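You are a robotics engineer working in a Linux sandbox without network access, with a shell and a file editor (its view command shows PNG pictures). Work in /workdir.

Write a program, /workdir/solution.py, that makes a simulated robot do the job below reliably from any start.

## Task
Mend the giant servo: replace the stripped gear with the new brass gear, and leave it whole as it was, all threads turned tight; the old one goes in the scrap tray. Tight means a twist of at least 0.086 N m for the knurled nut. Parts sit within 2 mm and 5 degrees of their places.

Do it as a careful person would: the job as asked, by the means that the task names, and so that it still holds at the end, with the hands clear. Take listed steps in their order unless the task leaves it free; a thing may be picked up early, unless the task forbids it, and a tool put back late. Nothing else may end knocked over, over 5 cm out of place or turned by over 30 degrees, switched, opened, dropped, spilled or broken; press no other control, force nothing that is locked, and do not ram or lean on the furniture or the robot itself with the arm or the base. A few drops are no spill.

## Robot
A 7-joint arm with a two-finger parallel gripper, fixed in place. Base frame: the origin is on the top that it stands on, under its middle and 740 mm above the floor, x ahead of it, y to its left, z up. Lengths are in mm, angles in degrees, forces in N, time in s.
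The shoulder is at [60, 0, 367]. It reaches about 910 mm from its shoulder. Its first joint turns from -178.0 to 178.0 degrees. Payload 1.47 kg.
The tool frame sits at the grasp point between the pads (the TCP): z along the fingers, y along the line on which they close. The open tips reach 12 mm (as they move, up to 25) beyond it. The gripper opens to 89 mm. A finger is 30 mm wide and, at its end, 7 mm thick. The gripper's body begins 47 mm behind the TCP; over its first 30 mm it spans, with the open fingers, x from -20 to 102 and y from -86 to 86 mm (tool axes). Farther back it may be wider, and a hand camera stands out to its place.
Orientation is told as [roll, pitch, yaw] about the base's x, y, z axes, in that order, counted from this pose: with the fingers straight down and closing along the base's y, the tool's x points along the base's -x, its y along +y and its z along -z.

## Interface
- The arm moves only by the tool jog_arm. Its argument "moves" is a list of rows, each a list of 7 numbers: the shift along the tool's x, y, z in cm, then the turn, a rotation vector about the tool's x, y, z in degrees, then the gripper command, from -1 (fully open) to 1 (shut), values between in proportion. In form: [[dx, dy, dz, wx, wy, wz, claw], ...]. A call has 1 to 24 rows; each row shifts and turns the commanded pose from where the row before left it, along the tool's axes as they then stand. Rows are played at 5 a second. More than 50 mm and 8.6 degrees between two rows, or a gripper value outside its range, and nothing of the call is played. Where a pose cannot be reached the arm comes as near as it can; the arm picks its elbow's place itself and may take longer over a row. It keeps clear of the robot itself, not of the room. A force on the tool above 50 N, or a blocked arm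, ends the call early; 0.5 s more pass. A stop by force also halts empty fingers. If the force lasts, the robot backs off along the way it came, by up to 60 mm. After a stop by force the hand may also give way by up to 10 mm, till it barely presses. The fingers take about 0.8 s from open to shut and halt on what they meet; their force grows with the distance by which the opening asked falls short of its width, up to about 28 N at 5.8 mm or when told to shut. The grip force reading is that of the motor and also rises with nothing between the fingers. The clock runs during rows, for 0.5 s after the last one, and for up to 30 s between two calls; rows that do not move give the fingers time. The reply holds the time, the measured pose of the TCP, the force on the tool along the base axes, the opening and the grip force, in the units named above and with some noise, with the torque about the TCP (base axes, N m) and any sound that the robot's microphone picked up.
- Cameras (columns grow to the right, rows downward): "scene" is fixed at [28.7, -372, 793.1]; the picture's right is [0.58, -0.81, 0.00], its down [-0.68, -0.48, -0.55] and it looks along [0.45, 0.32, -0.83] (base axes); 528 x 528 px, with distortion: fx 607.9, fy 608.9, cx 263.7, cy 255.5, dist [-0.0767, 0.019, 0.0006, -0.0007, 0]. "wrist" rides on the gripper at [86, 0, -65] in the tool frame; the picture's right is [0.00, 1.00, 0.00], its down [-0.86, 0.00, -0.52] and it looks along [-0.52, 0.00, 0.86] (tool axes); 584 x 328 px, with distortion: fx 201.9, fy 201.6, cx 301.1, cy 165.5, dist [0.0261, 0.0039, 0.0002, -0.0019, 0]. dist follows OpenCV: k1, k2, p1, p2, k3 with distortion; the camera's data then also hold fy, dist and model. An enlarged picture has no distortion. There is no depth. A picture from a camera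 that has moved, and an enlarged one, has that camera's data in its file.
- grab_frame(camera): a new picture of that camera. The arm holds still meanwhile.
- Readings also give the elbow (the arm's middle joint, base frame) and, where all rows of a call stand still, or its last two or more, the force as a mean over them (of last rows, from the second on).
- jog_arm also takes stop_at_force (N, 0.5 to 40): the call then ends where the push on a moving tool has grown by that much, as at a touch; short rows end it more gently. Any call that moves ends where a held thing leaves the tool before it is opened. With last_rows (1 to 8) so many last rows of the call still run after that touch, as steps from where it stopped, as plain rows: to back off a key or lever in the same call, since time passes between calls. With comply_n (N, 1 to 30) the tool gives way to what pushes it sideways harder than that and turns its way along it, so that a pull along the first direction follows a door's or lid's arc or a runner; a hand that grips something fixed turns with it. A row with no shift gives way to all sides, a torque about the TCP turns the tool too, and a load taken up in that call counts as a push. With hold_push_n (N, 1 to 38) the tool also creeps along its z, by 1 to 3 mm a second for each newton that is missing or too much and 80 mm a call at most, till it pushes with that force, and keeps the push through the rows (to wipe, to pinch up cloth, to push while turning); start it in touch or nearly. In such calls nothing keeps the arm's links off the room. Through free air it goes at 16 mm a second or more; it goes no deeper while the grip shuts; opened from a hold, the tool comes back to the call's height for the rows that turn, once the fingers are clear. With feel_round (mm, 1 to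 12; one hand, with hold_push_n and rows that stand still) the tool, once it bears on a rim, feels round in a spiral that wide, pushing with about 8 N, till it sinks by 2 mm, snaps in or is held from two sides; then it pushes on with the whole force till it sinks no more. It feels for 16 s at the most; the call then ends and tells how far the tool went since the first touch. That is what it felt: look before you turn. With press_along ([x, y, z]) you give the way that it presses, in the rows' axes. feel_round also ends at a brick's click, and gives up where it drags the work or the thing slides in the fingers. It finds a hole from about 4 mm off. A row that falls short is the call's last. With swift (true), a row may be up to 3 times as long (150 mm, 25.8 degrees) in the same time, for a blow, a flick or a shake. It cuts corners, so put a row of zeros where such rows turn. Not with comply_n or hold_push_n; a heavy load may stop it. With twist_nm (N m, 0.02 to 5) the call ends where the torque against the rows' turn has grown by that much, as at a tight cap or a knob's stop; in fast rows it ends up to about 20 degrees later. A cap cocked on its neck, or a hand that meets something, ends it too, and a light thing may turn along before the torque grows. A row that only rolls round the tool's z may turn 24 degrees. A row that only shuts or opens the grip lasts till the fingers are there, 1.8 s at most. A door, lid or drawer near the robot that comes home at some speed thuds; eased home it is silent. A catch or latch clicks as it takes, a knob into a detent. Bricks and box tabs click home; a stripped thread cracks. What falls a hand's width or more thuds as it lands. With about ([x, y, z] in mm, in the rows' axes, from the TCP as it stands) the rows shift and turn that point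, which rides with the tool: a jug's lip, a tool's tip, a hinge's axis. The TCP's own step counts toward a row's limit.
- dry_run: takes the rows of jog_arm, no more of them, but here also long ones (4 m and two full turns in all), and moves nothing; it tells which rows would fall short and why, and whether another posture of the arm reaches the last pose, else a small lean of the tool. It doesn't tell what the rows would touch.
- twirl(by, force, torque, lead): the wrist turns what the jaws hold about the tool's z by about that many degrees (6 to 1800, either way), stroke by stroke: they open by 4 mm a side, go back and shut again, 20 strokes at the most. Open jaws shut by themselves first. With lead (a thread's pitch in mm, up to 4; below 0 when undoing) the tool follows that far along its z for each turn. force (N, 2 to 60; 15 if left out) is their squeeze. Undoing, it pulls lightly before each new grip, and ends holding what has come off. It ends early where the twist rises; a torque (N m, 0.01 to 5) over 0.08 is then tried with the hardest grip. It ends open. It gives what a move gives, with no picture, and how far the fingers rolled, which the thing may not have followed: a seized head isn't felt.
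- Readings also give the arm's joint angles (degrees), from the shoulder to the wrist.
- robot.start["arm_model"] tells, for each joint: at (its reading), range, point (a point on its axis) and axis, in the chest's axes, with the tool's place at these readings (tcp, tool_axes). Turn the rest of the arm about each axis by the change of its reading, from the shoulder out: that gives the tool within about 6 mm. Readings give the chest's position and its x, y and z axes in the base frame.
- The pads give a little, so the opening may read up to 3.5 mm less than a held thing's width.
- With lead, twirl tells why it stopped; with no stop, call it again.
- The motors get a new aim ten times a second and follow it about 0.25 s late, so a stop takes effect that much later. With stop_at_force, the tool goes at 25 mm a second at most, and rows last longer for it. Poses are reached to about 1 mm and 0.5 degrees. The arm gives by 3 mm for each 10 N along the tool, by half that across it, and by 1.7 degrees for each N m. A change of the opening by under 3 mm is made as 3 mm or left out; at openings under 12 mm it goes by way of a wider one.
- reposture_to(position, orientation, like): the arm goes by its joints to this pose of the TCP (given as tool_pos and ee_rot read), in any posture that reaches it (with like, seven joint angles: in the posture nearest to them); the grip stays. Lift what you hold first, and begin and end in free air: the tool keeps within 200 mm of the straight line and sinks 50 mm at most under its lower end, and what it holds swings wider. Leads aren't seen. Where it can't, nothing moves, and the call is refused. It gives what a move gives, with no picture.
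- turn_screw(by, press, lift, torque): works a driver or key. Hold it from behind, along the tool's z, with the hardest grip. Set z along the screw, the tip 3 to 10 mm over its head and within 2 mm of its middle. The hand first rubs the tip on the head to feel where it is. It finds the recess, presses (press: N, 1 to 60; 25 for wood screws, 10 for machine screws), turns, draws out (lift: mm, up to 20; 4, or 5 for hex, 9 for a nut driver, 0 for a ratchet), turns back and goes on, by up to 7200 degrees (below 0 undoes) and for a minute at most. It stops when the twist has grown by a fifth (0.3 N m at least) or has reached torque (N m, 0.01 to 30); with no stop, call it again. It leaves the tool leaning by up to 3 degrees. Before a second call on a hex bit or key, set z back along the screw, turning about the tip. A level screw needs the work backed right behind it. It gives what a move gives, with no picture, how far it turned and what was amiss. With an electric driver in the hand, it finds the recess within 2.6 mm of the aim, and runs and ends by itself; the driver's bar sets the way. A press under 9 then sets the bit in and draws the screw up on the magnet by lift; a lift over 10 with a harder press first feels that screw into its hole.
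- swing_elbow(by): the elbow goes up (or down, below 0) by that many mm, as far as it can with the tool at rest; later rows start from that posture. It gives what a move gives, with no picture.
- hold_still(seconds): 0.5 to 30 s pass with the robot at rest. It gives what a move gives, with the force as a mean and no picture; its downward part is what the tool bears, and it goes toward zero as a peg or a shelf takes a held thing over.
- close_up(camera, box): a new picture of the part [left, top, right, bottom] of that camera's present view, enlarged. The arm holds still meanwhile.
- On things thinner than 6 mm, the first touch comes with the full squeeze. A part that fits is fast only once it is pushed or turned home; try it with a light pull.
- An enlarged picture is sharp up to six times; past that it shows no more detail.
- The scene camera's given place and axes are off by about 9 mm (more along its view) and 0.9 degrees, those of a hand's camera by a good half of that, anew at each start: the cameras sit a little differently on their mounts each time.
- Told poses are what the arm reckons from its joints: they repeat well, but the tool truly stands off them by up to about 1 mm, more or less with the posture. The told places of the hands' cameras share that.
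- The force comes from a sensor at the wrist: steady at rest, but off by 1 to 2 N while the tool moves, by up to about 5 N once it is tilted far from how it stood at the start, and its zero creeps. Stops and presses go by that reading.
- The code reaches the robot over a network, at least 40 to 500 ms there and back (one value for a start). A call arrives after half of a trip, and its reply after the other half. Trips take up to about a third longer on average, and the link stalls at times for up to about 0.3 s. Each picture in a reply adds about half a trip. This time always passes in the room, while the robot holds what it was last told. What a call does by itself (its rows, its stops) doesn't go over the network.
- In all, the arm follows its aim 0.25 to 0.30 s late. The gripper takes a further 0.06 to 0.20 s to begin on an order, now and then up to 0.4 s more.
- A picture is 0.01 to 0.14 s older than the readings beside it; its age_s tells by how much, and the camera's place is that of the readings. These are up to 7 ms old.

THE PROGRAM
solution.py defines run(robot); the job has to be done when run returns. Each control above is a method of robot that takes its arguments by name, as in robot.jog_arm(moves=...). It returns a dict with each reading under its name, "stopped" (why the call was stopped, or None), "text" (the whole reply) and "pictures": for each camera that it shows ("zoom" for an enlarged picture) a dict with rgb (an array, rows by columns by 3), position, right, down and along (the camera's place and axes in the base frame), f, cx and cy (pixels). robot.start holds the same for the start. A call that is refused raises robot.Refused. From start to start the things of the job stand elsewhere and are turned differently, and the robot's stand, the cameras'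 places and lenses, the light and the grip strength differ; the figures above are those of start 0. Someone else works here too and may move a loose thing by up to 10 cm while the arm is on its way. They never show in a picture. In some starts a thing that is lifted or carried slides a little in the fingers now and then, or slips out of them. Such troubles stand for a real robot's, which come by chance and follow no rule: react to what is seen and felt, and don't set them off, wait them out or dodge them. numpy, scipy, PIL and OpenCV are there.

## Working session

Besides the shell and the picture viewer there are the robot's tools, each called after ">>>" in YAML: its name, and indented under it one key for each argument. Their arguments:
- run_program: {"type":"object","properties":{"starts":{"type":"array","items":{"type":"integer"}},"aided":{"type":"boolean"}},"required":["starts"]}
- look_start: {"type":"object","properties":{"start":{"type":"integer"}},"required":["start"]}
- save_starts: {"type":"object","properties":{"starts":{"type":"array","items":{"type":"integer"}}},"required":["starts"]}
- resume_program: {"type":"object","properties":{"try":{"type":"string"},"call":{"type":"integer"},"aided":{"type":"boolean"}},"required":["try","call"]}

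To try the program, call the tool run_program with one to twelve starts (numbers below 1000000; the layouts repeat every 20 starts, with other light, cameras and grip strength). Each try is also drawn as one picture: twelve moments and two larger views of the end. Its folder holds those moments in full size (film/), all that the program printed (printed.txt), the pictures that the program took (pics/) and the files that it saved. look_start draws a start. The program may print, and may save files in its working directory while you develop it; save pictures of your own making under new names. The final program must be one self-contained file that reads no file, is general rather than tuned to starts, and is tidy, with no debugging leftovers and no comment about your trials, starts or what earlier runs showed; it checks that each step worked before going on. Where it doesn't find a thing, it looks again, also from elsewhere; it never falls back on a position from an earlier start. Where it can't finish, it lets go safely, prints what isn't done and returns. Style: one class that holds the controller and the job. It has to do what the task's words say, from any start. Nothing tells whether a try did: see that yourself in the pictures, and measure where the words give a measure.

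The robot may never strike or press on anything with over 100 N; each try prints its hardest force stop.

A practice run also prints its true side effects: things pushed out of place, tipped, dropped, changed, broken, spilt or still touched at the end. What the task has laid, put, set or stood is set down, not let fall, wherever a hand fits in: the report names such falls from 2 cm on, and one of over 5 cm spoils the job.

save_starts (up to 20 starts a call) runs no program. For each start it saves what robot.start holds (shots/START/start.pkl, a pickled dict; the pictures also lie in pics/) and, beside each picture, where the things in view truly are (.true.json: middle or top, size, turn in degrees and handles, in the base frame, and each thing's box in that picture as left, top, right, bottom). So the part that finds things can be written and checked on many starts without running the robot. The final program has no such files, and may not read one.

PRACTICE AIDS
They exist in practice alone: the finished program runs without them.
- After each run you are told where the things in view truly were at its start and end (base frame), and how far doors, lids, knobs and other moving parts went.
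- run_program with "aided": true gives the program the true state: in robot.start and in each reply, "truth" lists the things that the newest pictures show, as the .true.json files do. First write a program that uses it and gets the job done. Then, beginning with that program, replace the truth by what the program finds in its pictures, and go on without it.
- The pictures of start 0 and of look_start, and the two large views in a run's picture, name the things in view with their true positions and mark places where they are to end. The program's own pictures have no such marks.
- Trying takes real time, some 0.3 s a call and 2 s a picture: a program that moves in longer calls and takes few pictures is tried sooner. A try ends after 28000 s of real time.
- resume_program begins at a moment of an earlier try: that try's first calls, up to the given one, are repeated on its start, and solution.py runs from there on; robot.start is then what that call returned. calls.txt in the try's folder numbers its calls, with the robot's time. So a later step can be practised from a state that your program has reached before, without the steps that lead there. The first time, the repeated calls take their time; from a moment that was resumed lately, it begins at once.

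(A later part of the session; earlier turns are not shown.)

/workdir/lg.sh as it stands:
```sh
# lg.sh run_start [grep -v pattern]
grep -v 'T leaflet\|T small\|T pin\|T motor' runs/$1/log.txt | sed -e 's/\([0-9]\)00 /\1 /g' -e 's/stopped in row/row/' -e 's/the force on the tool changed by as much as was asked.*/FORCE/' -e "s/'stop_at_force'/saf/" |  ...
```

>>> run_program:
  starts: [1,2,4,5,6,8,9,11,13,14,18,19]
  aided: true

```text
start 1: the program ran to its end; ended at 764 s after 387 calls; force stops 0; side effects: none; picture: runs/022_start1/film.png
truly, at the start (base frame, mm): brass gear middle [507.0, -7.0, 8.0], turned 156.0 degrees; round servo horn middle [464.0, -102.0, 78.0], turned 0.0 degrees; gear cover middle [480.0, -102.0, 60.0], turned 0.0 degrees; knurled nut middle [464.0, -102.0, 87.0], turned 0.0 degrees; scrap tray top [480.0, 98.0, 4.0], turned 0.0 degrees; pin board middle [270.0, -92.0, 9.0], turned 0.0 degrees; scrap tray middle [480.0, 98.0, 13.0], turned 0.0 degrees
truly, at the end (base frame, mm): round servo horn middle [464.0, -102.0, 78.0], turned -1.0 degrees; gear cover middle [480.0, -102.0, 60.0], turned 0.0 degrees; knurled nut middle [464.0, -102.0, 87.0], turned -41.0 degrees; stripped gear middle [478.0, 99.0, 12.0], turned -90.0 degrees; scrap tray top [480.0, 98.0, 4.0], turned 0.0 degrees; pin board middle [270.0, -92.0, 9.0], turned 0.0 degrees; scrap tray middle [480.0, 98.0, 13.0], turned 0.0 degrees; small battery light middle [780.0, -82.0, 50.0], turned 98.0 degrees; leaflet middle [560.0, 270.0, 133.0], turned -3.0 degrees
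done

start 2: the program ran to its end; ended at 631 s after 390 calls; force stops 0; side effects: none; picture: runs/022_start2/film.png
truly, at the start (base frame, mm): brass gear middle [235.0, 342.0, 8.0], turned 104.0 degrees; round servo horn middle [400.0, 397.0, 78.0], turned 45.0 degrees; gear cover middle [412.0, 409.0, 60.0], turned 45.0 degrees; knurled nut middle [400.0, 397.0, 87.0], turned 45.0 degrees; scrap tray top [369.0, 502.0, 4.0], turned 62.0 degrees; leaflet middle [196.0, 646.0, 133.0], turned 61.0 degrees; scrap tray middle [369.0, 502.0, 13.0], turned 62.0 degrees; pin board middle [256.0, 267.0, 9.0], turned 45.0 degrees
truly, at the end (base frame, mm): round servo horn middle [400.0, 397.0, 78.0], turned 44.0 degrees; gear cover middle [412.0, 409.0, 60.0], turned 45.0 degrees; knurled nut middle [400.0, 397.0, 87.0], turned 28.0 degrees; stripped gear middle [367.0, 502.0, 12.0], turned 15.0 degrees; scrap tray top [369.0, 502.0, 4.0], turned 62.0 degrees; scrap tray middle [369.0, 502.0, 13.0], turned 62.0 degrees; pin board middle [256.0, 267.0, 9.0], turned 45.0 degrees; leaflet middle [196.0, 646.0, 133.0], turned 61.0 degrees; small battery light middle [610.0, 635.0, 50.0], turned 143.0 degrees
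the brass gear slipped out of the fingers; trying again
done

start 4: the program ran to its end; ended at 1368 s after 594 calls; force stops 0; side effects: none; picture: runs/022_start4/film.png
truly, at the start (base frame, mm): brass gear middle [234.0, -74.0, 8.0], turned 33.0 degrees; round servo horn middle [414.0, -2.0, 78.0], turned 0.0 degrees; gear cover middle [430.0, -2.0, 60.0], turned 0.0 degrees; knurled nut middle [414.0, -2.0, 87.0], turned 0.0 degrees; scrap tray top [430.0, 198.0, 4.0], turned 0.0 degrees; small battery light middle [730.0, 18.0, 50.0], turned 98.0 degrees; pin board middle [220.0, 8.0, 9.0], turned 0.0 degrees; scrap tray middle [430.0, 198.0, 13.0], turned 0.0 degrees
truly, at the end (base frame, mm): motor gear middle [446.0, -2.0, 54.0], turned 80.0 degrees; brass gear middle [573.0, 123.0, 8.0], turned 37.0 degrees; output gear middle [538.0, 23.0, 16.0], turned 1.0 degrees; round servo horn middle [527.0, -61.0, 4.0], turned 0.0 degrees; gear cover middle [274.0, 118.0, 14.0], turned 1.0 degrees; knurled nut middle [620.0, 67.0, 6.0], turned -104.0 degrees; stripped gear middle [427.0, 199.0, 12.0], turned -75.0 degrees; scrap tray top [430.0, 198.0, 4.0], turned 0.0 degrees; scrap tray middle [430.0, 198.0, 13.0], turned 0.0 degrees; small battery light middle [730.0, 18.0, 50.0], turned 98.0 degrees; leaflet middle [431.0, 370.0, 133.0], turned 1.0 degrees; pin board middle [220.0, 8.0, 9.0], turned 0.0 degrees
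the brass gear did not go on; trying again
the brass gear did not go on; trying again
the brass gear could not be gripped; trying again
the brass gear did not go on; trying again
the brass gear did not go on; trying again
the brass gear did not go on; trying again
gave up the brass gear could not be brought to its place

start 5: the program ran to its end; ended at 634 s after 363 calls; force stops 0; side effects: none; picture: runs/022_start5/film.png
truly, at the start (base frame, mm): brass gear middle [495.0, -21.0, 8.0], turned -89.0 degrees; round servo horn middle [414.0, -102.0, 78.0], turned 0.0 degrees; gear cover middle [430.0, -102.0, 60.0], turned 0.0 degrees; knurled nut middle [414.0, -102.0, 87.0], turned 0.0 degrees; scrap tray top [430.0, 98.0, 4.0], turned 0.0 degrees; leaflet middle [417.0, 261.0, 133.0], turned -1.0 degrees; scrap tray middle [430.0, 98.0, 13.0], turned 0.0 degrees
truly, at the end (base frame, mm): round servo horn middle [414.0, -102.0, 78.0], turned 0.0 degrees; gear cover middle [430.0, -102.0, 60.0], turned 0.0 degrees; knurled nut middle [414.0, -102.0, 87.0], turned -22.0 degrees; stripped gear middle [429.0, 98.0, 12.0], turned -105.0 degrees; scrap tray top [430.0, 98.0, 4.0], turned 0.0 degrees; pin board middle [220.0, -92.0, 9.0], turned 0.0 degrees; scrap tray middle [430.0, 98.0, 13.0], turned 0.0 degrees; small battery light middle [730.0, -82.0, 50.0], turned 98.0 degrees; leaflet middle [417.0, 261.0, 133.0], turned -1.0 degrees
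done

start 6: the program ran to its end; ended at 675 s after 371 calls; force stops 0; side effects: none; picture: runs/022_start6/film.png
truly, at the start (base frame, mm): brass gear middle [569.0, -91.0, 8.0], turned -110.0 degrees; round servo horn middle [614.0, 48.0, 78.0], turned 0.0 degrees; gear cover middle [630.0, 48.0, 60.0], turned 0.0 degrees; knurled nut middle [614.0, 48.0, 87.0], turned 0.0 degrees; scrap tray top [630.0, 248.0, 4.0], turned 0.0 degrees; pin board middle [420.0, 58.0, 9.0], turned 0.0 degrees
truly, at the end (base frame, mm): round servo horn middle [614.0, 47.0, 78.0], turned -1.0 degrees; gear cover middle [630.0, 48.0, 60.0], turned 0.0 degrees; knurled nut middle [614.0, 48.0, 87.0], turned 137.0 degrees; stripped gear middle [628.0, 249.0, 12.0], turned -90.0 degrees; scrap tray top [630.0, 248.0, 4.0], turned 0.0 degrees; pin board middle [420.0, 58.0, 9.0], turned 0.0 degrees; scrap tray middle [630.0, 248.0, 13.0], turned 0.0 degrees; small battery light middle [930.0, 68.0, 50.0], turned 98.0 degrees; leaflet middle [603.0, 414.0, 133.0], turned 2.0 degrees
done

start 8: the program ran to its end; ended at 732 s after 372 calls; force stops 0; side effects: none; picture: runs/022_start8/film.png
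truly, at the start (base frame, mm): brass gear middle [267.0, -202.0, 16.0], turned 47.0 degrees; round servo horn middle [464.0, -152.0, 78.0], turned 0.0 degrees; gear cover middle [480.0, -152.0, 60.0], turned 0.0 degrees; knurled nut middle [464.0, -152.0, 87.0], turned 0.0 degrees; scrap tray top [385.0, -59.0, 4.0], turned -177.0 degrees; leaflet middle [443.0, 150.0, 133.0], turned -9.0 degrees; scrap tray middle [385.0, -59.0, 13.0], turned -177.0 degrees
truly, at the end (base frame, mm): round servo horn middle [464.0, -152.0, 78.0], turned -1.0 degrees; gear cover middle [480.0, -152.0, 60.0], turned 0.0 degrees; knurled nut middle [464.0, -152.0, 87.0], turned -28.0 degrees; stripped gear middle [383.0, -62.0, 12.0], turned 180.0 degrees; scrap tray top [385.0, -59.0, 4.0], turned -177.0 degrees; scrap tray middle [385.0, -59.0, 13.0], turned -177.0 degrees; pin board middle [242.0, -185.0, 9.0], turned 3.0 degrees; leaflet middle [443.0, 150.0, 133.0], turned -9.0 degrees; small battery light middle [780.0, -132.0, 50.0], turned 98.0 degrees
done

start 9: the program ran to its end; ended at 503 s after 310 calls; force stops 0; side effects: none; picture: runs/022_start9/film.png
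truly, at the start (base frame, mm): brass gear middle [475.0, -26.0, 8.0], turned 154.0 degrees; round servo horn middle [414.0, -152.0, 78.0], turned 0.0 degrees; gear cover middle [430.0, -152.0, 60.0], turned 0.0 degrees; knurled nut middle [414.0, -152.0, 87.0], turned 0.0 degrees; scrap tray top [430.0, 48.0, 4.0], turned 0.0 degrees; leaflet middle [418.0, 221.0, 133.0], turned -3.0 degrees; scrap tray middle [430.0, 48.0, 13.0], turned 0.0 degrees; small battery light middle [730.0, -132.0, 50.0], turned 98.0 degrees; pin board middle [220.0, -142.0, 9.0], turned 0.0 degrees
truly, at the end (base frame, mm): motor gear middle [446.0, -152.0, 54.0], turned -1.0 degrees; brass gear middle [475.0, -26.0, 8.0], turned 154.0 degrees; output gear middle [540.0, -129.0, 16.0], turned -1.0 degrees; round servo horn middle [525.0, -213.0, 4.0], turned 0.0 degrees; gear cover middle [587.0, -22.0, 14.0], turned 0.0 degrees; knurled nut middle [525.0, -70.0, 6.0], turned 22.0 degrees; stripped gear middle [432.0, 48.0, 12.0], turned -90.0 degrees; scrap tray top [426.0, 48.0, 4.0], turned 0.0 degrees; scrap tray middle [426.0, 48.0, 13.0], turned 0.0 degrees; pin board middle [220.0, -142.0, 9.0], turned 0.0 degrees; small battery light middle [730.0, -132.0, 50.0], turned 98.0 degrees; leaflet middle [418.0, 221.0, 133.0], turned -3.0 degrees
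the stripped gear was not found; trying again
the stripped gear was not found; trying again
the stripped gear was not found; trying again
the stripped gear was not found; trying again
the stripped gear was not found; trying again
the stripped gear was not found; trying again
gave up the stripped gear could not be brought to its place

start 11: the program ran to its end; ended at 652 s after 394 calls; force stops 0; side effects: none; picture: runs/022_start11/film.png
truly, at the start (base frame, mm): brass gear middle [456.0, -125.0, 8.0], turned 158.0 degrees; round servo horn middle [414.0, -52.0, 78.0], turned 0.0 degrees; gear cover middle [430.0, -52.0, 60.0], turned 0.0 degrees; knurled nut middle [414.0, -52.0, 87.0], turned 0.0 degrees; scrap tray top [430.0, 148.0, 4.0], turned 0.0 degrees; scrap tray middle [430.0, 148.0, 13.0], turned 0.0 degrees; leaflet middle [455.0, 333.0, 133.0], turned -1.0 degrees; small battery light middle [730.0, -32.0, 50.0], turned 98.0 degrees; pin board middle [220.0, -42.0, 9.0], turned 0.0 degrees
truly, at the end (base frame, mm): round servo horn middle [414.0, -53.0, 78.0], turned -1.0 degrees; gear cover middle [430.0, -52.0, 60.0], turned 0.0 degrees; knurled nut middle [414.0, -52.0, 87.0], turned -17.0 degrees; stripped gear middle [427.0, 147.0, 12.0], turned -89.0 degrees; scrap tray top [430.0, 148.0, 4.0], turned 0.0 degrees; pin board middle [220.0, -42.0, 9.0], turned 0.0 degrees; scrap tray middle [430.0, 148.0, 13.0], turned 0.0 degrees; small battery light middle [730.0, -32.0, 50.0], turned 98.0 degrees; leaflet middle [455.0, 333.0, 133.0], turned -1.0 degrees
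done

start 13: the program ran to its end; ended at 755 s after 456 calls; force stops 1, the hardest at 50 N; side effects: none; picture: runs/022_start13/film.png
truly, at the start (base frame, mm): brass gear middle [-45.0, -590.0, 8.0], turned 96.0 degrees; round servo horn middle [48.0, -614.0, 78.0], turned -90.0 degrees; gear cover middle [48.0, -630.0, 60.0], turned -90.0 degrees; knurled nut middle [48.0, -614.0, 87.0], turned -90.0 degrees; scrap tray top [248.0, -630.0, 4.0], turned -90.0 degrees
truly, at the end (base frame, mm): output gear middle [48.0, -614.0, 65.0], turned -115.0 degrees; round servo horn middle [167.0, -508.0, 4.0], turned -90.0 degrees; gear cover middle [48.0, -630.0, 61.0], turned -90.0 degrees; knurled nut middle [167.0, -448.0, 6.0], turned -65.0 degrees; stripped gear middle [249.0, -627.0, 12.0], turned -180.0 degrees; scrap tray top [248.0, -630.0, 4.0], turned -90.0 degrees; scrap tray middle [248.0, -630.0, 13.0], turned -90.0 degrees; pin board middle [58.0, -420.0, 9.0], turned -90.0 degrees; small battery light middle [68.0, -930.0, 50.0], turned 8.0 degrees; leaflet middle [412.0, -622.0, 133.0], turned -87.0 degrees
the gear cover did not snap home; trying again
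the gear cover did not snap home; trying again
the gear cover did not snap home; trying again
the gear cover did not snap home; trying again
the gear cover did not snap home; trying again
the gear cover did not snap home; trying again
gave up the gear cover could not be brought to its place

start 14: the program ran to its end; ended at 616 s after 361 calls; force stops 0; side effects: none; picture: runs/022_start14/film.png
truly, at the start (base frame, mm): brass gear middle [319.0, -353.0, 8.0], turned 177.0 degrees; round servo horn middle [468.0, -400.0, 78.0], turned -45.0 degrees; gear cover middle [480.0, -411.0, 60.0], turned -45.0 degrees; knurled nut middle [468.0, -400.0, 87.0], turned -45.0 degrees; scrap tray top [621.0, -270.0, 4.0], turned -45.0 degrees; pin board middle [338.0, -256.0, 9.0], turned -45.0 degrees
truly, at the end (base frame, mm): round servo horn middle [468.0, -400.0, 78.0], turned -45.0 degrees; gear cover middle [480.0, -411.0, 60.0], turned -45.0 degrees; knurled nut middle [468.0, -400.0, 87.0], turned -42.0 degrees; stripped gear middle [620.0, -267.0, 12.0], turned -135.0 degrees; scrap tray top [621.0, -270.0, 4.0], turned -45.0 degrees; pin board middle [338.0, -256.0, 9.0], turned -45.0 degrees; scrap tray middle [621.0, -270.0, 13.0], turned -45.0 degrees; small battery light middle [706.0, -609.0, 50.0], turned 53.0 degrees; leaflet middle [677.0, -103.0, 133.0], turned -45.0 degrees
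done

start 18: the program ran to its end; ended at 890 s after 501 calls; force stops 0; side effects: none; picture: runs/022_start18/film.png
truly, at the start (base frame, mm): brass gear middle [541.0, -172.0, 14.0], turned -160.0 degrees; round servo horn middle [464.0, -152.0, 78.0], turned 0.0 degrees; gear cover middle [480.0, -152.0, 60.0], turned 0.0 degrees; knurled nut middle [464.0, -152.0, 87.0], turned 0.0 degrees; scrap tray top [480.0, 48.0, 4.0], turned 0.0 degrees; pin board middle [270.0, -142.0, 9.0], turned 0.0 degrees
truly, at the end (base frame, mm): output gear middle [464.0, -152.0, 65.0], turned 22.0 degrees; round servo horn middle [464.0, -152.0, 78.0], turned 0.0 degrees; gear cover middle [480.0, -152.0, 60.0], turned 0.0 degrees; knurled nut middle [524.0, -81.0, 7.0], turned -54.0 degrees; stripped gear middle [477.0, 48.0, 12.0], turned -75.0 degrees; scrap tray top [480.0, 48.0, 4.0], turned 0.0 degrees; pin board middle [270.0, -142.0, 9.0], turned 0.0 degrees; scrap tray middle [480.0, 48.0, 13.0], turned 0.0 degrees; small battery light middle [780.0, -132.0, 50.0], turned 98.0 degrees; leaflet middle [469.0, 219.0, 133.0], turned -3.0 degrees
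the knurled nut slipped out of the fingers; trying again
the knurled nut was not found; trying again
the knurled nut was not found; trying again
the knurled nut was not found; trying again
the knurled nut was not found; trying again
the knurled nut was not found; trying again
gave up the knurled nut could not be brought to its place

start 19: the program ran to its end; ended at 691 s after 401 calls; force stops 0; side effects: none; picture: runs/022_start19/film.png
truly, at the start (base frame, mm): brass gear middle [379.0, -54.0, 8.0], turned 127.0 degrees; round servo horn middle [364.0, -152.0, 78.0], turned 0.0 degrees; gear cover middle [380.0, -152.0, 60.0], turned 0.0 degrees; knurled nut middle [364.0, -152.0, 87.0], turned 0.0 degrees; scrap tray top [380.0, 48.0, 4.0], turned 0.0 degrees; scrap tray middle [380.0, 48.0, 13.0], turned 0.0 degrees; leaflet middle [379.0, 207.0, 133.0], turned 1.0 degrees; small battery light middle [680.0, -132.0, 50.0], turned 98.0 degrees; pin board middle [170.0, -142.0, 9.0], turned 0.0 degrees
truly, at the end (base frame, mm): round servo horn middle [364.0, -152.0, 78.0], turned -1.0 degrees; gear cover middle [380.0, -152.0, 60.0], turned 0.0 degrees; knurled nut middle [364.0, -152.0, 87.0], turned -21.0 degrees; stripped gear middle [378.0, 49.0, 12.0], turned -90.0 degrees; scrap tray top [380.0, 48.0, 4.0], turned 0.0 degrees; pin board middle [170.0, -142.0, 9.0], turned 0.0 degrees; scrap tray middle [380.0, 48.0, 13.0], turned 0.0 degrees; small battery light middle [680.0, -132.0, 50.0], turned 98.0 degrees; leaflet middle [379.0, 207.0, 133.0], turned 1.0 degrees
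the gear cover is not where it was seen; trying again
done
```

```bash
cd /workdir && bash lg.sh 022_start4 200 | grep -n 'align\|calib\|servo \[\|=== pick' | head -20;  bash lg.sh 022_start4 220 | awk '/=== pick brass/{c++} c==1' | head -70
```

```text
9:calib [-0.0, -3.17, 5.21, 0.32, -0.01, -0.0, 409.47, -2.9, 0.21] 1.375
22:calib [-0.39, -0.97, 6.3, -0.03, 0.02, 0.03, 413.41, -0.94, 0.22] 1.656
27:calib [-0.63, 0.01, 6.22, 0.19, 0.11, 0.05, 413.14, -0.82, 0.28] 1.942
32:calib [-0.24, -0.39, 5.93, 0.08, 0.03, 0.01, 413.28, -1.03, 0.19] 3.530
37:calib [0.12, -1.04, 6.23, -0.07, -0.24, 0.39, 413.78, -1.36, -0.26] 9.294
42:calib [0.07, -1.02, 6.16, -0.06, -0.2, 0.34, 413.79, -1.29, -0.18] 10.219
43:align [86.41, 0.09, -66.06, -0.81, -0.6]
46:servo [413.79 -1.29 0.00 | 0.8 t0.0] 0.429
48:=== pick knurled nut
148:=== pick horn
180:=== pick gear cover
211:=== pick output gear
241:=== pick stripped gear
277:=== pick brass gear
444:=== pick brass gear
603:=== pick brass gear
619:=== pick brass gear
782:=== pick brass gear
945:=== pick brass gear
=== pick brass gear
    #166 247.8 jog 9  [234.4, -68.1, 133.3] [-0.4, 0.2, -164.5] F [0.2, 0.7, -0.4] Tz 0.0 gap 32.8 0.0 J7 1.5   
    #167 close_up wrist real 334 
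find brass gear [232.32 -75.83 0.00 | 11.7 t0.0] 0.773
    #168 grab_frame wrist real 336 
plan [232.32 -75.83 0.00 | 11.7 t0.0] board [218.79 6.21 8.00 | 180.0 t0.0] tray None yaw -149.175 cost 0.173
    #169 249.5 jog 2  [233.5, -75.6, 134.9] [0.2, -0.3, -148.8] F [-0.2, 0.4, -0.1] Tz -0.010 gap 32.8 0.0 J7 -14.4   
    #170 250.9 jog 4  [233.0, -75.2, 53.9] [-0.3, 0.0, -149.4] F [-0.1, 0.4, 0.1] Tz -0.010 gap 32.8 0.2 J7 7.7   
    #171 close_up wrist real 339 
near [232.97 -76.07 0.00 | 11.4 t0.0] 0.756
    #172 252.6 jog 5 {saf: 4} [233.3, -75.1, 32.7] [0.2, 0.2, -149.4] F [0.4, 0.7, 0.2] Tz -0.010 gap 32.8 0.0 J7 13.4   
    #173 253.6 jog 2 {saf: 4} [234.1, -75.8, 27.3] [-0.2, 0.0, -148.9] F [0.0, 0.3, 0.0] Tz -0.010 gap 32.8 0.1 J7 13.1   
    #174 254.8 jog 1  [234.2, -75.9, 27.3] [-0.2, 0.1, -148.9] F [-0.11, 0.34, 0.01] Tz -0.010 gap 20.3 27.8 J7 13.1   
        T brass gear [234.0, -73.0, 8.0] 32.0 0
    #175 256.0 jog 3  [234.0, -75.9, 39.0] [-0.2, 0.0, -148.8] F [0.2, 0.4, -0.3] Tz -0.010 gap 20.3 28.0 J7 10.9   
        T brass gear [234.0, -73.0, 20.0] 32.0 0
    #176 257.4 jog 4  [233.7, -75.3, 135.0] [-0.1, -0.2, -148.8] F [0.1, 0.4, -0.2] Tz 0.0 gap 20.3 27.9 J7 -16.4   
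        T brass gear [234.0, -74.0, 116.0] 32.0 0
    #177 close_up wrist real 348 
in hand brass gear was [-0.19, 0.0, 27.3] now [-0.28, -0.06, 27.3] yaw 0.534 0.781 full [-0.83, -0.02, 27.73] [-0.17, -0.17, 0.01] 0.781
    #178 259.6 jog 6  [433.6, -2.0, 135.9] [-0.1, 0.4, 177.8] F [-0.1, 0.1, -0.2] Tz -0.010 gap 20.3 27.9 J7 25.2   
        T brass gear [433.0, -1.0, 116.0] -1.0 0
    #179 close_up wrist real 352 
in hand brass gear was [-0.28, -0.06, 27.3] now [-0.31, -0.09, 27.3] yaw 0.019 0.833 full [-0.95, -0.2, 27.89] [0.38, 0.22, 0.25] 0.837
    #180 261.9 jog 8 {saf: 4} [430.9, -1.1, 101.0] [-0.5, -0.1, 178.2] F [0.1, 0.4, -0.3] Tz 0.0 gap 20.3 28.2 J7 32.8   
        T brass gear [430.0, 0.0, 81.0] -1.0 1
    #181 263.0 hol 0 {'seconds': 0.5} [430.7, -1.0, 101.1] [-0.4, -0.1, 178.2] F [0.12, 0.28, -0.13] Tz -0.010 gap 20.3 28.0 J7 32.8   
        T brass gear [429.0, 0.0, 81.0] -1.0 1
    #182 263.8 jog 1 {saf: 4} [432.5, -0.9, 97.7] [-0.1, 0.3, 178.2] F [0.3, 0.3, -0.1] Tz -0.020 gap 20.3 27.9 J7 34.3   
        T brass gear [431.0, 0.0, 77.0] -1.0 0
    #183 264.8 hol 0 {'seconds': 0.5} [432.3, -0.5, 98.3] [-0.1, 0.3, 178.3] F [0.16, 0.43, -0.04] Tz -0.010 gap 20.3 28.1 J7 34.2   
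        T brass gear [431.0, 0.0, 78.0] -1.0 0
    #184 265.6 jog 1 {saf: 4} [432.5, -0.4, 97.2] [-0.5, -0.1, 177.8] F [0.4, 0.2, -0.1] Tz -0.010 gap 20.3 28.1 J7 34.2   
        T brass gear [431.0, 1.0, 77.0] -1.0 1
    #185 266.7 hol 0 {'seconds': 0.5} [432.4, -0.5, 97.2] [-0.5, -0.1, 177.8] F [0.23, 0.24, -0.14] Tz -0.010 gap 20.3 27.4 J7 34.2   
    #186 267.4 jog 1 {saf: 4} [431.5, -1.0, 97.1] [0.3, 0.0, 178.3] F [0.1, 0.2, -0.5] Tz -0.010 gap 20.3 27.5 J7 34.6   
        T brass gear [430.0, 0.0, 77.0] -1.0 0
    #187 268.5 hol 0 {'seconds': 0.5} [431.6, -0.9, 97.1] [0.2, 0.0, 178.3] F [0.18, 0.3, -0.44] Tz -0.010 gap 20.3 28.3 J7 34.6   
    #188 269.3 jog 1 {saf: 4} [432.1, -0.0, 95.9] [-0.2, 0.3, 178.3] F [-0.1, 0.1, -0.1] Tz 0.0 gap 20.3 28.1 J7 34.8   
        T brass gear [431.0, 1.0, 76.0] -1.0 0
    #189 270.3 hol 0 {'seconds': 0.5} [432.2, -0.2, 96.0] [-0.1, 0.3, 178.3] F [-0.04, 0.3, -0.22] Tz -0.010 gap 20.3 28.5 J7 34.8   
        T brass gear [431.0, 0.0, 76.0] -1.0 0
aim [0.24, 0.46, 19.7] yaw 0.180
    #190 271.3 jog 13 {saf: 3} [432.2, -0.2, 95.8] [-0.2, 0.3, 178.3] F [0.1, 0.2, 0.0] Tz -0.010 gap 20.3 27.8 J7 34.9  row 2: FORCE
down [0.24, 0.46, 19.5]
    #191 281.1 jog 8 {'hold_push_n': 5, 'feel_round': 2} [430.7, 4.8, 91.2] [0.3, -0.1, 178.6] F [-0.52, 0.67, 4.67] Tz 0.0 gap 20.3 27.4 J7 37.3 {'the tool went since the first touch': [-1.5, 5.1, -4.7]} row 8: it sank 
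        T brass gear [429.0, 5.0, 71.0] 0.0 1
    #192 282.2 jog 10 {saf: 5} [430.6, 4.8, 91.2] [0.3, -0.2, 178.5] F [-0.3, -0.3, 0.8] Tz -0.020 gap 20.3 28.1 J7 37.3  row 3: FORCE
down [-1.36, 5.46, 14.9]
    #193 291.3 jog 8 {'hold_push_n': 5, 'feel_round': 3} [428.7, 1.6, 90.8] [-0.4, 0.3, -179.8] F [-0.31, -0.61, 4.63] Tz -0.010 gap 20.3 27.1 J7 35.5 {'the tool went since the first touch': [-2.1, -3.3, -0.3]} row 8: it
        T brass gear [427.0, 3.0, 71.0] 1.0 2
    #194 292.4 jog 10 {saf: 5} [429.1, 1.2, 90.8] [-0.4, 0.3, -179.8] F [0.1, 0.1, 0.5] Tz -0.010 gap 20.3 28.3 J7 35.5  row 3: FORCE
        T brass gear [428.0, 2.0, 71.0] 1.0 2
down [-2.86, 1.86, 14.5]
    #195 309.4 jog 8 {'hold_push_n': 5, 'feel_round': 4} [426.2, 2.1, 90.5] [-0.3, 0.9, -178.1] F [0.55, 0.72, 4.44] Tz 0.010 gap 20.3 27.0 J7 35.7 {'the tool went since the first touch': [-2.9, 0.9, -0.3]}  
        T brass gear [425.0, 3.0, 71.0] 2.0 3
    #196 310.4 jog 9 {saf: 5} [426.3, 2.4, 90.5] [-0.3, 0.9, -178.0] F [0.8, 0.5, 0.1] Tz -0.010 gap 20.3 27.6 J7 35.8  row 2: FORCE
        T brass gear [425.0, 3.0, 71.0] 3.0 3
down [-5.66, 3.06, 14.2]
    #197 327.4 jog 8 {'hold_push_n': 5, 'feel_round': 5} [433.7, 1.2, 90.8] [-1.1, 1.6, -177.5] F [0.35, 0.63, 4.65] Tz 0.0 gap 20.3 27.9 J7 35.6 {'the tool went since the first touch': [7.5, -1.4, 0.3]}  
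        T brass gear [433.0, 2.0, 71.0] 3.0 4
    #198 328.8 jog 4  [429.6, -4.2, 107.8] [-0.4, 0.8, -178.0] F [0.2, 0.4, -0.1] Tz -0.020 gap 20.3 28.3 J7 31.7   
        T brass gear [429.0, -3.0, 88.0] 2.0 3
    #199 329.6 jog 1  [430.0, -3.9, 134.9] [-0.4, 0.9, -178.0] F [0.0, 0.5, -0.2] Tz -0.020 gap 20.3 28.3 J7 26.3   
        T brass gear [429.0, -3.0, 116.0] 2.0 4
    #2 330.4 jog 1  [432.3, -1.1, 136.0] [-0.3, -0.1, 178.3] F [-0.1, 0.5, -0.3] Tz -0.020 gap 20.3 27.8 J7 29.5   
        T brass gear [431.0, 0.0, 117.0] -2.0 3
    #201 close_up wrist real 454 
in hand brass gear was [-0.31, -0.09, 27.3] now [-1.66, -0.29, 27.3] yaw -1.805 0.728 full [-0.54, 0.07, 27.08] [-1.31, 3.13, -0.64] 0.829
    #202 332.8 jog 8 {saf: 4} [432.6, -0.3, 99.1] [-0.1, 0.3, 179.8] F [0.2, 0.4, 0.0] Tz -0.010 gap 20.3 27.9 J7 36.0   
```

```bash
cd /workdir && bash lg.sh 022_start4 170 | head -47 | grep -v '  T '; for s in 1 2 4 5 6 8 9 11 13 14 18 19; do echo $s $(grep '^calib' runs/022_start$s/log.txt | awk '{print $NF}') $(grep '^servo' runs/022_start$s/log.txt) $(grep '^align' runs/022_start$s/log.txt) $(grep -m1 'T round' runs/022_start$s/log.txt | cut -c28-); done
```

```text
    #1 1.4 jog 4  [410.3, -4.4, 299.9] [0.0, -0.1, 29.6] F [-0.3, -0.1, 0.0] Tz 0.0 gap 88.7 0.0 J7 108.4   
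    #2 close_up wrist real 2 
horn [410.98 -2.00 80.00 | 0.1 t0.0] 0.627
calib [-0.0, -3.17, 5.21, 0.32, -0.01, -0.0, 409.47, -2.9, 0.21] 1.375
    #3 close_up wrist real 15 
housing [409.05 -2.98 0.00 | 0.1 t0.0] 1.061
    #4 8.5 jog 1  [410.2, -4.4, 299.9] [0.1, -0.1, 17.5] F [0.0, 0.0, 0.0] Tz -0.010 gap 88.7 0.1 J7 119.2   
    #5 grab_frame wrist real 18 
    #6 11.5 jog 11  [410.1, -4.4, 299.5] [-0.1, 0.1, -102.8] F [-0.2, 0.2, 0.2] Tz 0.0 gap 88.7 0.0 J7 -90.6   
    #7 grab_frame wrist real 23 
    #8 13.0 jog 4  [410.1, -4.1, 299.4] [0.0, -0.2, 166.2] F [-0.2, 0.0, -0.6] Tz 0.0 gap 88.7 0.0 J7 -8.9   
    #9 grab_frame wrist real 26 
    #10 14.6 jog 5  [410.0, -2.6, 175.2] [0.3, 0.1, -179.5] F [-0.4, 0.3, -0.1] Tz 0.010 gap 88.7 0.1 J7 -14.5   
    #11 15.7 hol 0 {'seconds': 0.5} [409.8, -3.0, 175.2] [0.4, 0.2, -179.6] F [0.06, -0.02, -0.01] Tz 0.0 gap 88.7 0.1 J7 -14.6   
    #12 close_up wrist real 30 
sight [417.11 -1.24 74.00 | 0.2 t0.0] 0.712
calib [-0.39, -0.97, 6.3, -0.03, 0.02, 0.03, 413.41, -0.94, 0.22] 1.656
    #13 19.0 jog 2  [413.8, -0.8, 117.6] [-0.4, 0.0, 179.7] F [0.1, 0.2, -0.1] Tz 0.0 gap 88.7 0.1 J7 15.8   
    #14 20.0 hol 0 {'seconds': 0.5} [413.6, -0.9, 117.6] [-0.3, 0.1, 179.8] F [-0.11, 0.21, 0.14] Tz 0.010 gap 88.7 0.1 J7 15.7   
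    #15 close_up wrist real 37 
sight [413.82 -0.84 74.00 | 0.3 t0.0] 0.722
calib [-0.63, 0.01, 6.22, 0.19, 0.11, 0.05, 413.14, -0.82, 0.28] 1.942
    #16 22.1 jog 5  [413.7, -1.2, 118.0] [-0.1, -0.2, 79.6] F [0.1, 0.0, -0.2] Tz 0.010 gap 88.7 0.0 J7 107.7   
    #17 23.2 hol 0 {'seconds': 0.5} [413.8, -1.1, 118.0] [-0.1, -0.2, 79.9] F [0.11, 0.0, -0.2] Tz -0.010 gap 88.7 0.0 J7 107.4   
    #18 close_up wrist real 42 
sight [413.53 -0.91 74.00 | 0.1 t0.0] 0.685
calib [-0.24, -0.39, 5.93, 0.08, 0.03, 0.01, 413.28, -1.03, 0.19] 3.530
    #19 26.2 jog 9  [413.9, -1.2, 118.3] [0.2, 0.3, -79.9] F [0.3, 0.5, -0.1] Tz 0.0 gap 88.7 0.0 J7 -67.6   
    #20 27.2 hol 0 {'seconds': 0.5} [413.7, -1.2, 118.2] [0.1, 0.3, -80.3] F [-0.09, 0.05, -0.06] Tz 0.0 gap 88.7 0.0 J7 -67.4   
    #21 close_up wrist real 49 
sight [414.49 -1.88 74.00 | 0.2 t0.0] 0.632
calib [0.12, -1.04, 6.23, -0.07, -0.24, 0.39, 413.78, -1.36, -0.26] 9.294
    #22 29.3 jog 5  [414.0, -1.7, 118.0] [-0.5, 0.0, 179.7] F [0.0, 0.2, -0.1] Tz 0.0 gap 88.7 0.2 J7 13.6   
    #23 30.4 hol 0 {'seconds': 0.5} [413.8, -1.5, 117.8] [-0.5, 0.0, -179.9] F [-0.07, 0.25, -0.18] Tz 0.0 gap 88.7 0.0 J7 13.4   
    #24 close_up wrist real 53 
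sight [413.89 -0.80 74.00 | -0.1 t0.0] 0.713
calib [0.07, -1.02, 6.16, -0.06, -0.2, 0.34, 413.79, -1.29, -0.18] 10.219
align [86.41, 0.09, -66.06, -0.81, -0.6]
    #25 31.8 jog 2  [414.0, 0.0, 175.7] [0.2, 0.1, -179.9] F [0.2, 0.3, -0.3] Tz -0.010 gap 88.7 0.0 J7 -13.4   
    #26 close_up wrist real 56 
servo [413.79 -1.29 0.00 | 0.8 t0.0] 0.429
table [5.25, 5.070000171661377, 4.71999979019165] brass spots [1.63, 233.79, -70.29] [1.6, 236.79, -70.29] [0.23, 742.29, -10.29] [0.23, 467.79, 159.21] [0.22, 472.29, 15
1 1.283 2.298 2.446 3.177 4.811 5.062 servo [463.00 -102.25 0.00 | -0.1 t0.0] 0.614 align [86.39, -0.11, -65.97, -0.95, -0.41] [464.0, -102.0, 78.0] 0.000 0
2 0.713 1.150 1.480 2.544 3.469 4.018 servo [399.42 397.24 0.00 | 45.0 t0.0] 0.622 align [86.28, -0.04, -65.77, -0.61, -0.27] [400.0, 397.0, 78.0] 45.000 0
4 1.375 1.656 1.942 3.530 9.294 10.219 servo [413.79 -1.29 0.00 | 0.8 t0.0] 0.429 align [86.41, 0.09, -66.06, -0.81, -0.6] [414.0, -2.0, 78.0] 0.000 0
5 0.601 1.076 1.430 2.531 3.214 3.815 servo [413.29 -101.67 0.00 | -0.4 t0.0] 0.616 align [86.41, 0.01, -65.79, -0.95, 0.18] [414.0, -102.0, 78.0] 0.000 0
6 0.782 1.678 1.959 2.549 5.133 5.854 servo [613.35 48.62 0.00 | -0.3 t0.0] 0.598 align [86.34, -0.12, -65.8, -0.64, -0.54] [614.0, 48.0, 78.0] 0.000 0
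8 1.638 2.127 2.274 2.728 3.523 4.348 servo [462.95 -151.49 0.00 | -0.0 t0.0] 0.586 align [86.35, -0.02, -66.06, -0.81, 0.31] [464.0, -152.0, 78.0] 0.000 0
9 0.205 0.863 2.516 3.623 6.169 6.707 servo [414.96 -152.02 0.00 | -0.6 t0.0] 0.605 align [86.35, -0.04, -65.61, 0.61, 0.18] [414.0, -152.0, 78.0] 0.000 0
11 0.940 1.634 2.106 4.163 5.442 5.703 servo [413.26 -51.85 0.00 | 1.1 t0.0] 0.440 align [86.32, -0.14, -65.68, -0.69, -0.15] [414.0, -52.0, 78.0] 0.000 0
13 0.741 1.338 2.124 3.994 5.546 5.779 servo [47.56 -613.65 0.00 | -89.5 t0.0] 0.602 align [86.19, -0.08, -65.52, -0.58, -0.14] [48.0, -614.0, 78.0] -90.000 0
14 0.020 1.184 2.025 3.050 4.160 4.622 servo [468.25 -398.97 0.00 | -44.8 t0.0] 0.585 align [86.45, 0.05, -65.97, 0.21, 0.89] [468.0, -400.0, 78.0] -45.000 0
18 1.191 1.502 1.821 4.431 5.849 6.039 servo [463.10 -152.32 0.00 | 0.3 t0.0] 0.570 align [86.24, 0.1, -65.8, -0.74, -0.19] [464.0, -152.0, 78.0] 0.000 0
19 0.546 1.331 1.756 2.619 3.471 3.795 servo [363.31 -151.53 0.00 | 0.2 t0.0] 0.610 align [86.12, 0.19, -65.64, -0.42, 0.45] [364.0, -152.0, 78.0] 0.000 0
```

```bash
cd /workdir && bash lg.sh 022_start4 190 | sed -n '148,276p' | grep -v '  T \|close_up\|grab' | grep -A8 'on servo' | grep -v '^--' | cut -c1-150
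```

```text
on servo horn [413.78 -0.80 74.20 | -0.0 t0.0] 0.887 rel [-0.01 0.48 0.20 | 0.1 t0.0]
    #99 153.2 jog 4 {saf: 4} [414.2, -0.8, 106.3] [0.1, 0.4, -179.4] F [0.6, 0.1, 0.1] Tz -0.010 gap 44.1 0.1 J7 17.2   
    #1 154.2 jog 2 {saf: 4} [414.3, -0.2, 100.7] [-0.3, 0.1, -179.4] F [0.4, 0.3, -0.1] Tz 0.0 gap 44.1 0.1 J7 18.5   
    #101 155.9 jog 1  [414.7, -0.1, 100.6] [0.0, -0.1, -179.2] F [0.36, -0.02, 0.06] Tz -0.010 gap 31.9 28.0 J7 18.9   
    #102 157.3 jog 4  [414.6, -1.0, 119.5] [0.0, -0.1, -179.2] F [0.3, 0.0, 0.0] Tz -0.010 gap 31.9 28.1 J7 11.3   
    #103 158.2 jog 1  [414.5, -0.6, 135.0] [0.0, -0.1, -179.2] F [0.2, 0.0, 0.0] Tz -0.010 gap 31.9 28.9 J7 3.8   
in hand horn was [-0.06, 0.0, 26.6] now [-0.65, -0.18, 26.6] yaw 0.168 0.813 full [-0.97, -0.26, 26.87] [0.68, -0.26, 0.27] 0.854
spot [526.57 -59.81 135.00 | -179.2 t0.0] 0.026
    #105 160.2 jog 3  [487.2, -59.8, 134.3] [0.0, -0.2, -179.2] F [0.3, 0.1, 0.4] Tz -0.020 gap 31.9 27.5 J7 10.1   
on servo gear cover [412.87 -0.71 45.00 | 0.2 t0.0] 0.651 rel [-0.91 0.59 -1.00 | -0.6 t0.0]
    #115 175.5 jog 9 {saf: 4} [431.3, -1.2, 81.6] [-0.4, -0.1, -179.3] F [0.4, 0.3, -0.4] Tz -0.020 gap 44.1 0.0 J7 25.0   
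    #116 176.7 jog 3 {saf: 4} [430.3, -0.6, 75.1] [-0.1, 0.2, -179.4] F [0.5, 0.1, 0.2] Tz 0.0 gap 44.1 0.1 J7 27.7   
    #117 177.9 jog 1  [430.4, -0.6, 75.1] [0.1, 0.1, -179.5] F [-0.01, -0.23, 0.08] Tz -0.060 gap 32.8 27.7 J7 27.9 {'heard': 'pop'}  
    #118 179.5 jog 5  [430.2, -0.2, 100.4] [0.1, 0.1, -179.4] F [0.3, 0.0, -0.1] Tz -0.020 gap 32.8 28.0 J7 21.0   
    #119 180.5 jog 2  [430.0, -0.5, 134.7] [0.0, 0.1, -179.4] F [0.1, 0.2, -0.1] Tz -0.020 gap 32.8 27.7 J7 9.1   
in hand gear cover was [-15.85, 0.0, 29.07] now [-15.19, -0.28, 29.07] yaw 0.297 0.707 full [-16.53, -0.51, 30.15] [0.45, 0.6, 0.15] 0.784
spot [272.22 116.86 135.00 | -179.2 t0.0] 0.052
    #121 183.9 jog 6  [232.6, 116.7, 135.3] [0.3, 0.0, -179.4] F [0.5, 0.1, 0.1] Tz -0.020 gap 32.8 27.8 J7 18.6   
on servo output gear [413.39 -1.26 48.80 | -6.7 t0.0] 0.713 rel [-0.40 0.03 -0.20 | -7.5 t0.0]
    #131 199.6 jog 8 {saf: 4} [415.3, -0.7, 83.2] [0.3, -0.1, -179.2] F [0.3, 0.3, -0.2] Tz -0.010 gap 36.0 0.1 J7 10.0   
    #132 200.8 jog 3 {saf: 4} [415.6, -0.1, 76.4] [-0.5, -0.1, -179.2] F [0.4, 0.5, 0.2] Tz -0.010 gap 36.0 0.1 J7 9.5   
    #133 202.0 jog 1  [414.5, -0.7, 76.3] [-0.3, -0.2, -179.4] F [-0.27, -1.44, 0.35] Tz -0.010 gap 23.5 27.8 J7 9.8   
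    #134 204.2 jog 8  [414.5, -0.7, 120.1] [-0.4, -0.1, -179.3] F [0.2, 0.3, 0.0] Tz -0.010 gap 23.5 28.1 J7 1.9   
    #135 205.0 jog 1  [414.6, -0.1, 134.8] [-0.4, -0.2, -179.4] F [0.3, 0.2, -0.5] Tz -0.010 gap 23.5 28.2 J7 -0.2   
in hand output gear was [0.2, 0.0, 27.3] now [0.9, -0.15, 27.3] yaw 0.474 0.614 full [0.18, -0.2, 27.89] [0.09, 0.17, -0.09] 0.645
spot [537.47 24.34 135.00 | -179.2 t0.0] 0.066
    #137 206.9 jog 3  [498.7, 24.5, 135.7] [0.0, 0.2, -179.3] F [0.3, 0.3, -0.1] Tz 0.0 gap 23.5 28.0 J7 10.0   
on servo stripped gear [431.38 -1.13 50.00 | 11.7 t0.0] 0.643 rel [0.49 -0.08 1.00 | 10.9 t0.0]
    #147 222.0 jog 9 {saf: 4} [431.5, -0.2, 82.5] [0.0, -0.1, -179.2] F [0.2, 0.4, -0.3] Tz 0.0 gap 31.9 0.0 J7 9.2   
    #148 223.2 jog 3 {saf: 4} [431.9, -0.8, 76.1] [0.0, 0.0, -179.2] F [0.3, 0.4, -0.4] Tz 0.0 gap 31.9 0.1 J7 10.0   
    #149 224.4 jog 1  [431.9, -0.8, 76.5] [0.0, 0.0, -179.2] F [0.23, 0.36, 0.5] Tz -0.010 gap 20.3 27.8 J7 10.0   
    #150 225.8 jog 4  [431.5, -1.3, 97.8] [0.0, 0.0, -179.2] F [0.3, 0.2, -0.2] Tz -0.010 gap 20.3 28.1 J7 6.8   
    #151 226.8 jog 2  [431.8, -1.0, 135.3] [0.0, 0.0, -179.2] F [0.0, 0.4, 0.1] Tz -0.020 gap 20.3 28.4 J7 1.6   
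in hand stripped gear was [-0.19, 0.0, 27.5] now [-0.7, -0.17, 27.5] yaw 0.938 0.730 full [-1.4, -0.15, 28.15] [-0.1, 0.2, 0.02] 0.732
    #154 229.0 jog 6  [389.6, 202.4, 133.9] [0.0, 0.0, -179.2] F [0.2, 0.4, -0.1] Tz 0.0 gap 20.3 28.0 J7 37.5   
tray [427.29 201.96 4.00 | -0.0 t0.0] [425.79 198.96 4.00 | 180.0 t0.0]
```

```bash
cd /workdir && bash lg.sh 022_start4 150 | sed -n '211,262p' | grep -v 'close_up\|grab' | cut -c1-150; grep -m3 'T motor' runs/022_start4/log.txt
```

```text
=== pick output gear
    #128 196.3 jog 5  [414.8, -0.8, 134.7] [-0.1, -0.2, -179.2] F [0.2, 0.2, -0.1] Tz -0.020 gap 36.0 0.0 J7 0.2   
    #129 197.2 jog 1  [414.5, -0.4, 122.4] [-0.1, 0.4, -179.1] F [0.5, 0.1, 0.1] Tz -0.010 gap 36.0 0.1 J7 1.9   
on servo output gear [413.39 -1.26 48.80 | -6.7 t0.0] 0.713 rel [-0.40 0.03 -0.20 | -7.5 t0.0]
    #131 199.6 jog 8 {saf: 4} [415.3, -0.7, 83.2] [0.3, -0.1, -179.2] F [0.3, 0.3, -0.2] Tz -0.010 gap 36.0 0.1 J7 10.0   
    #132 200.8 jog 3 {saf: 4} [415.6, -0.1, 76.4] [-0.5, -0.1, -179.2] F [0.4, 0.5, 0.2] Tz -0.010 gap 36.0 0.1 J7 9.5   
    #133 202.0 jog 1  [414.5, -0.7, 76.3] [-0.3, -0.2, -179.4] F [-0.27, -1.44, 0.35] Tz -0.010 gap 23.5 27.8 J7 9.8   
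        T output gear [414.0, -2.0, 65.0] 1.0 0
    #134 204.2 jog 8  [414.5, -0.7, 120.1] [-0.4, -0.1, -179.3] F [0.2, 0.3, 0.0] Tz -0.010 gap 23.5 28.1 J7 1.9   
        T output gear [414.0, -2.0, 108.0] 1.0 0
    #135 205.0 jog 1  [414.6, -0.1, 134.8] [-0.4, -0.2, -179.4] F [0.3, 0.2, -0.5] Tz -0.010 gap 23.5 28.2 J7 -0.2   
        T output gear [414.0, -1.0, 123.0] 1.0 0
in hand output gear was [0.2, 0.0, 27.3] now [0.9, -0.15, 27.3] yaw 0.474 0.614 full [0.18, -0.2, 27.89] [0.09, 0.17, -0.09] 0.645
spot [537.47 24.34 135.00 | -179.2 t0.0] 0.066
    #137 206.9 jog 3  [498.7, 24.5, 135.7] [0.0, 0.2, -179.3] F [0.3, 0.3, -0.1] Tz 0.0 gap 23.5 28.0 J7 10.0   
        T output gear [498.0, 23.0, 124.0] 1.0 1
spot [537.47 24.34 135.00 | -179.2 t0.0] 0.116
    #139 208.3 jog 1  [538.1, 24.6, 134.3] [0.3, 0.0, -179.3] F [0.0, 0.2, -0.3] Tz 0.0 gap 23.5 28.2 J7 11.4   
        T output gear [538.0, 23.0, 123.0] 1.0 1
    #140 213.1 jog 21 {saf: 4} [538.3, 24.7, 33.6] [0.3, 0.0, -179.3] F [0.4, 0.2, -0.4] Tz -0.010 gap 23.5 27.6 J7 16.7   
        T output gear [538.0, 23.0, 22.0] 1.0 1
    #141 214.9 jog 9 {saf: 2.5} [537.5, 24.3, 26.7] [0.3, -0.1, -179.3] F [0.7, 0.3, 0.2] Tz -0.010 gap 23.5 28.0 J7 16.9  row 6: FORCE
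        T output gear [538.0, 23.0, 16.0] 1.0 1
set down [537.55 23.72 -0.60 | -6.1 t0.6]
    #142 215.9 jog 1  [537.4, 24.3, 26.6] [0.3, -0.1, -179.3] F [0.38, 0.25, -0.14] Tz -0.010 gap 36.0 0.1 J7 16.9   
        T output gear [538.0, 23.0, 16.0] 1.0 0
    #143 217.3 jog 4  [538.0, 24.5, 135.3] [0.0, 0.0, -179.2] F [0.3, 0.3, -0.2] Tz -0.030 gap 36.0 0.0 J7 10.4   
=== pick stripped gear
    #144 218.7 jog 3  [431.5, -0.7, 135.3] [0.0, 0.0, -179.2] F [0.2, 0.2, -0.4] Tz -0.010 gap 31.9 0.1 J7 1.7   
    #145 219.5 jog 1  [431.6, -0.6, 122.5] [0.0, -0.1, -179.2] F [0.3, 0.2, 0.1] Tz 0.0 gap 31.9 0.0 J7 3.4   
on servo stripped gear [431.38 -1.13 50.00 | 11.7 t0.0] 0.643 rel [0.49 -0.08 1.00 | 10.9 t0.0]
    #147 222.0 jog 9 {saf: 4} [431.5, -0.2, 82.5] [0.0, -0.1, -179.2] F [0.2, 0.4, -0.3] Tz 0.0 gap 31.9 0.0 J7 9.2   
    #148 223.2 jog 3 {saf: 4} [431.9, -0.8, 76.1] [0.0, 0.0, -179.2] F [0.3, 0.4, -0.4] Tz 0.0 gap 31.9 0.1 J7 10.0   
    #149 224.4 jog 1  [431.9, -0.8, 76.5] [0.0, 0.0, -179.2] F [0.23, 0.36, 0.5] Tz -0.010 gap 20.3 27.8 J7 10.0   
        T stripped gear [431.0, -2.0, 58.0] 0.0 0
    #150 225.8 jog 4  [431.5, -1.3, 97.8] [0.0, 0.0, -179.2] F [0.3, 0.2, -0.2] Tz -0.010 gap 20.3 28.1 J7 6.8   
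        T stripped gear [431.0, -2.0, 79.0] 0.0 0
    #151 226.8 jog 2  [431.8, -1.0, 135.3] [0.0, 0.0, -179.2] F [0.0, 0.4, 0.1] Tz -0.020 gap 20.3 28.4 J7 1.6   
        T stripped gear [431.0, -2.0, 116.0] 0.0 0
in hand stripped gear was [-0.19, 0.0, 27.5] now [-0.7, -0.17, 27.5] yaw 0.938 0.730 full [-1.4, -0.15, 28.15] [-0.1, 0.2, 0.02] 0.732
    #154 229.0 jog 6  [389.6, 202.4, 133.9] [0.0, 0.0, -179.2] F [0.2, 0.4, -0.1] Tz 0.0 gap 20.3 28.0 J7 37.5   
        T stripped gear [389.0, 201.0, 115.0] 0.0 0
tray [427.29 201.96 4.00 | -0.0 t0.0] [425.79 198.96 4.00 | 180.0 t0.0]
    #156 231.5 jog 9  [426.1, 199.6, 134.8] [0.0, 0.2, 105.8] F [0.2, 0.3, -0.4] Tz -0.020 gap 20.3 28.4 J7 108.8   
        T stripped gear [426.0, 199.0, 116.0] -75.0 0
        T motor gear [446.0, -2.0, 54.0] 0.000 0
        T motor gear [446.0, -2.0, 54.0] 33.000 0
        T motor gear [446.0, -2.0, 54.0] 43.000 0
```

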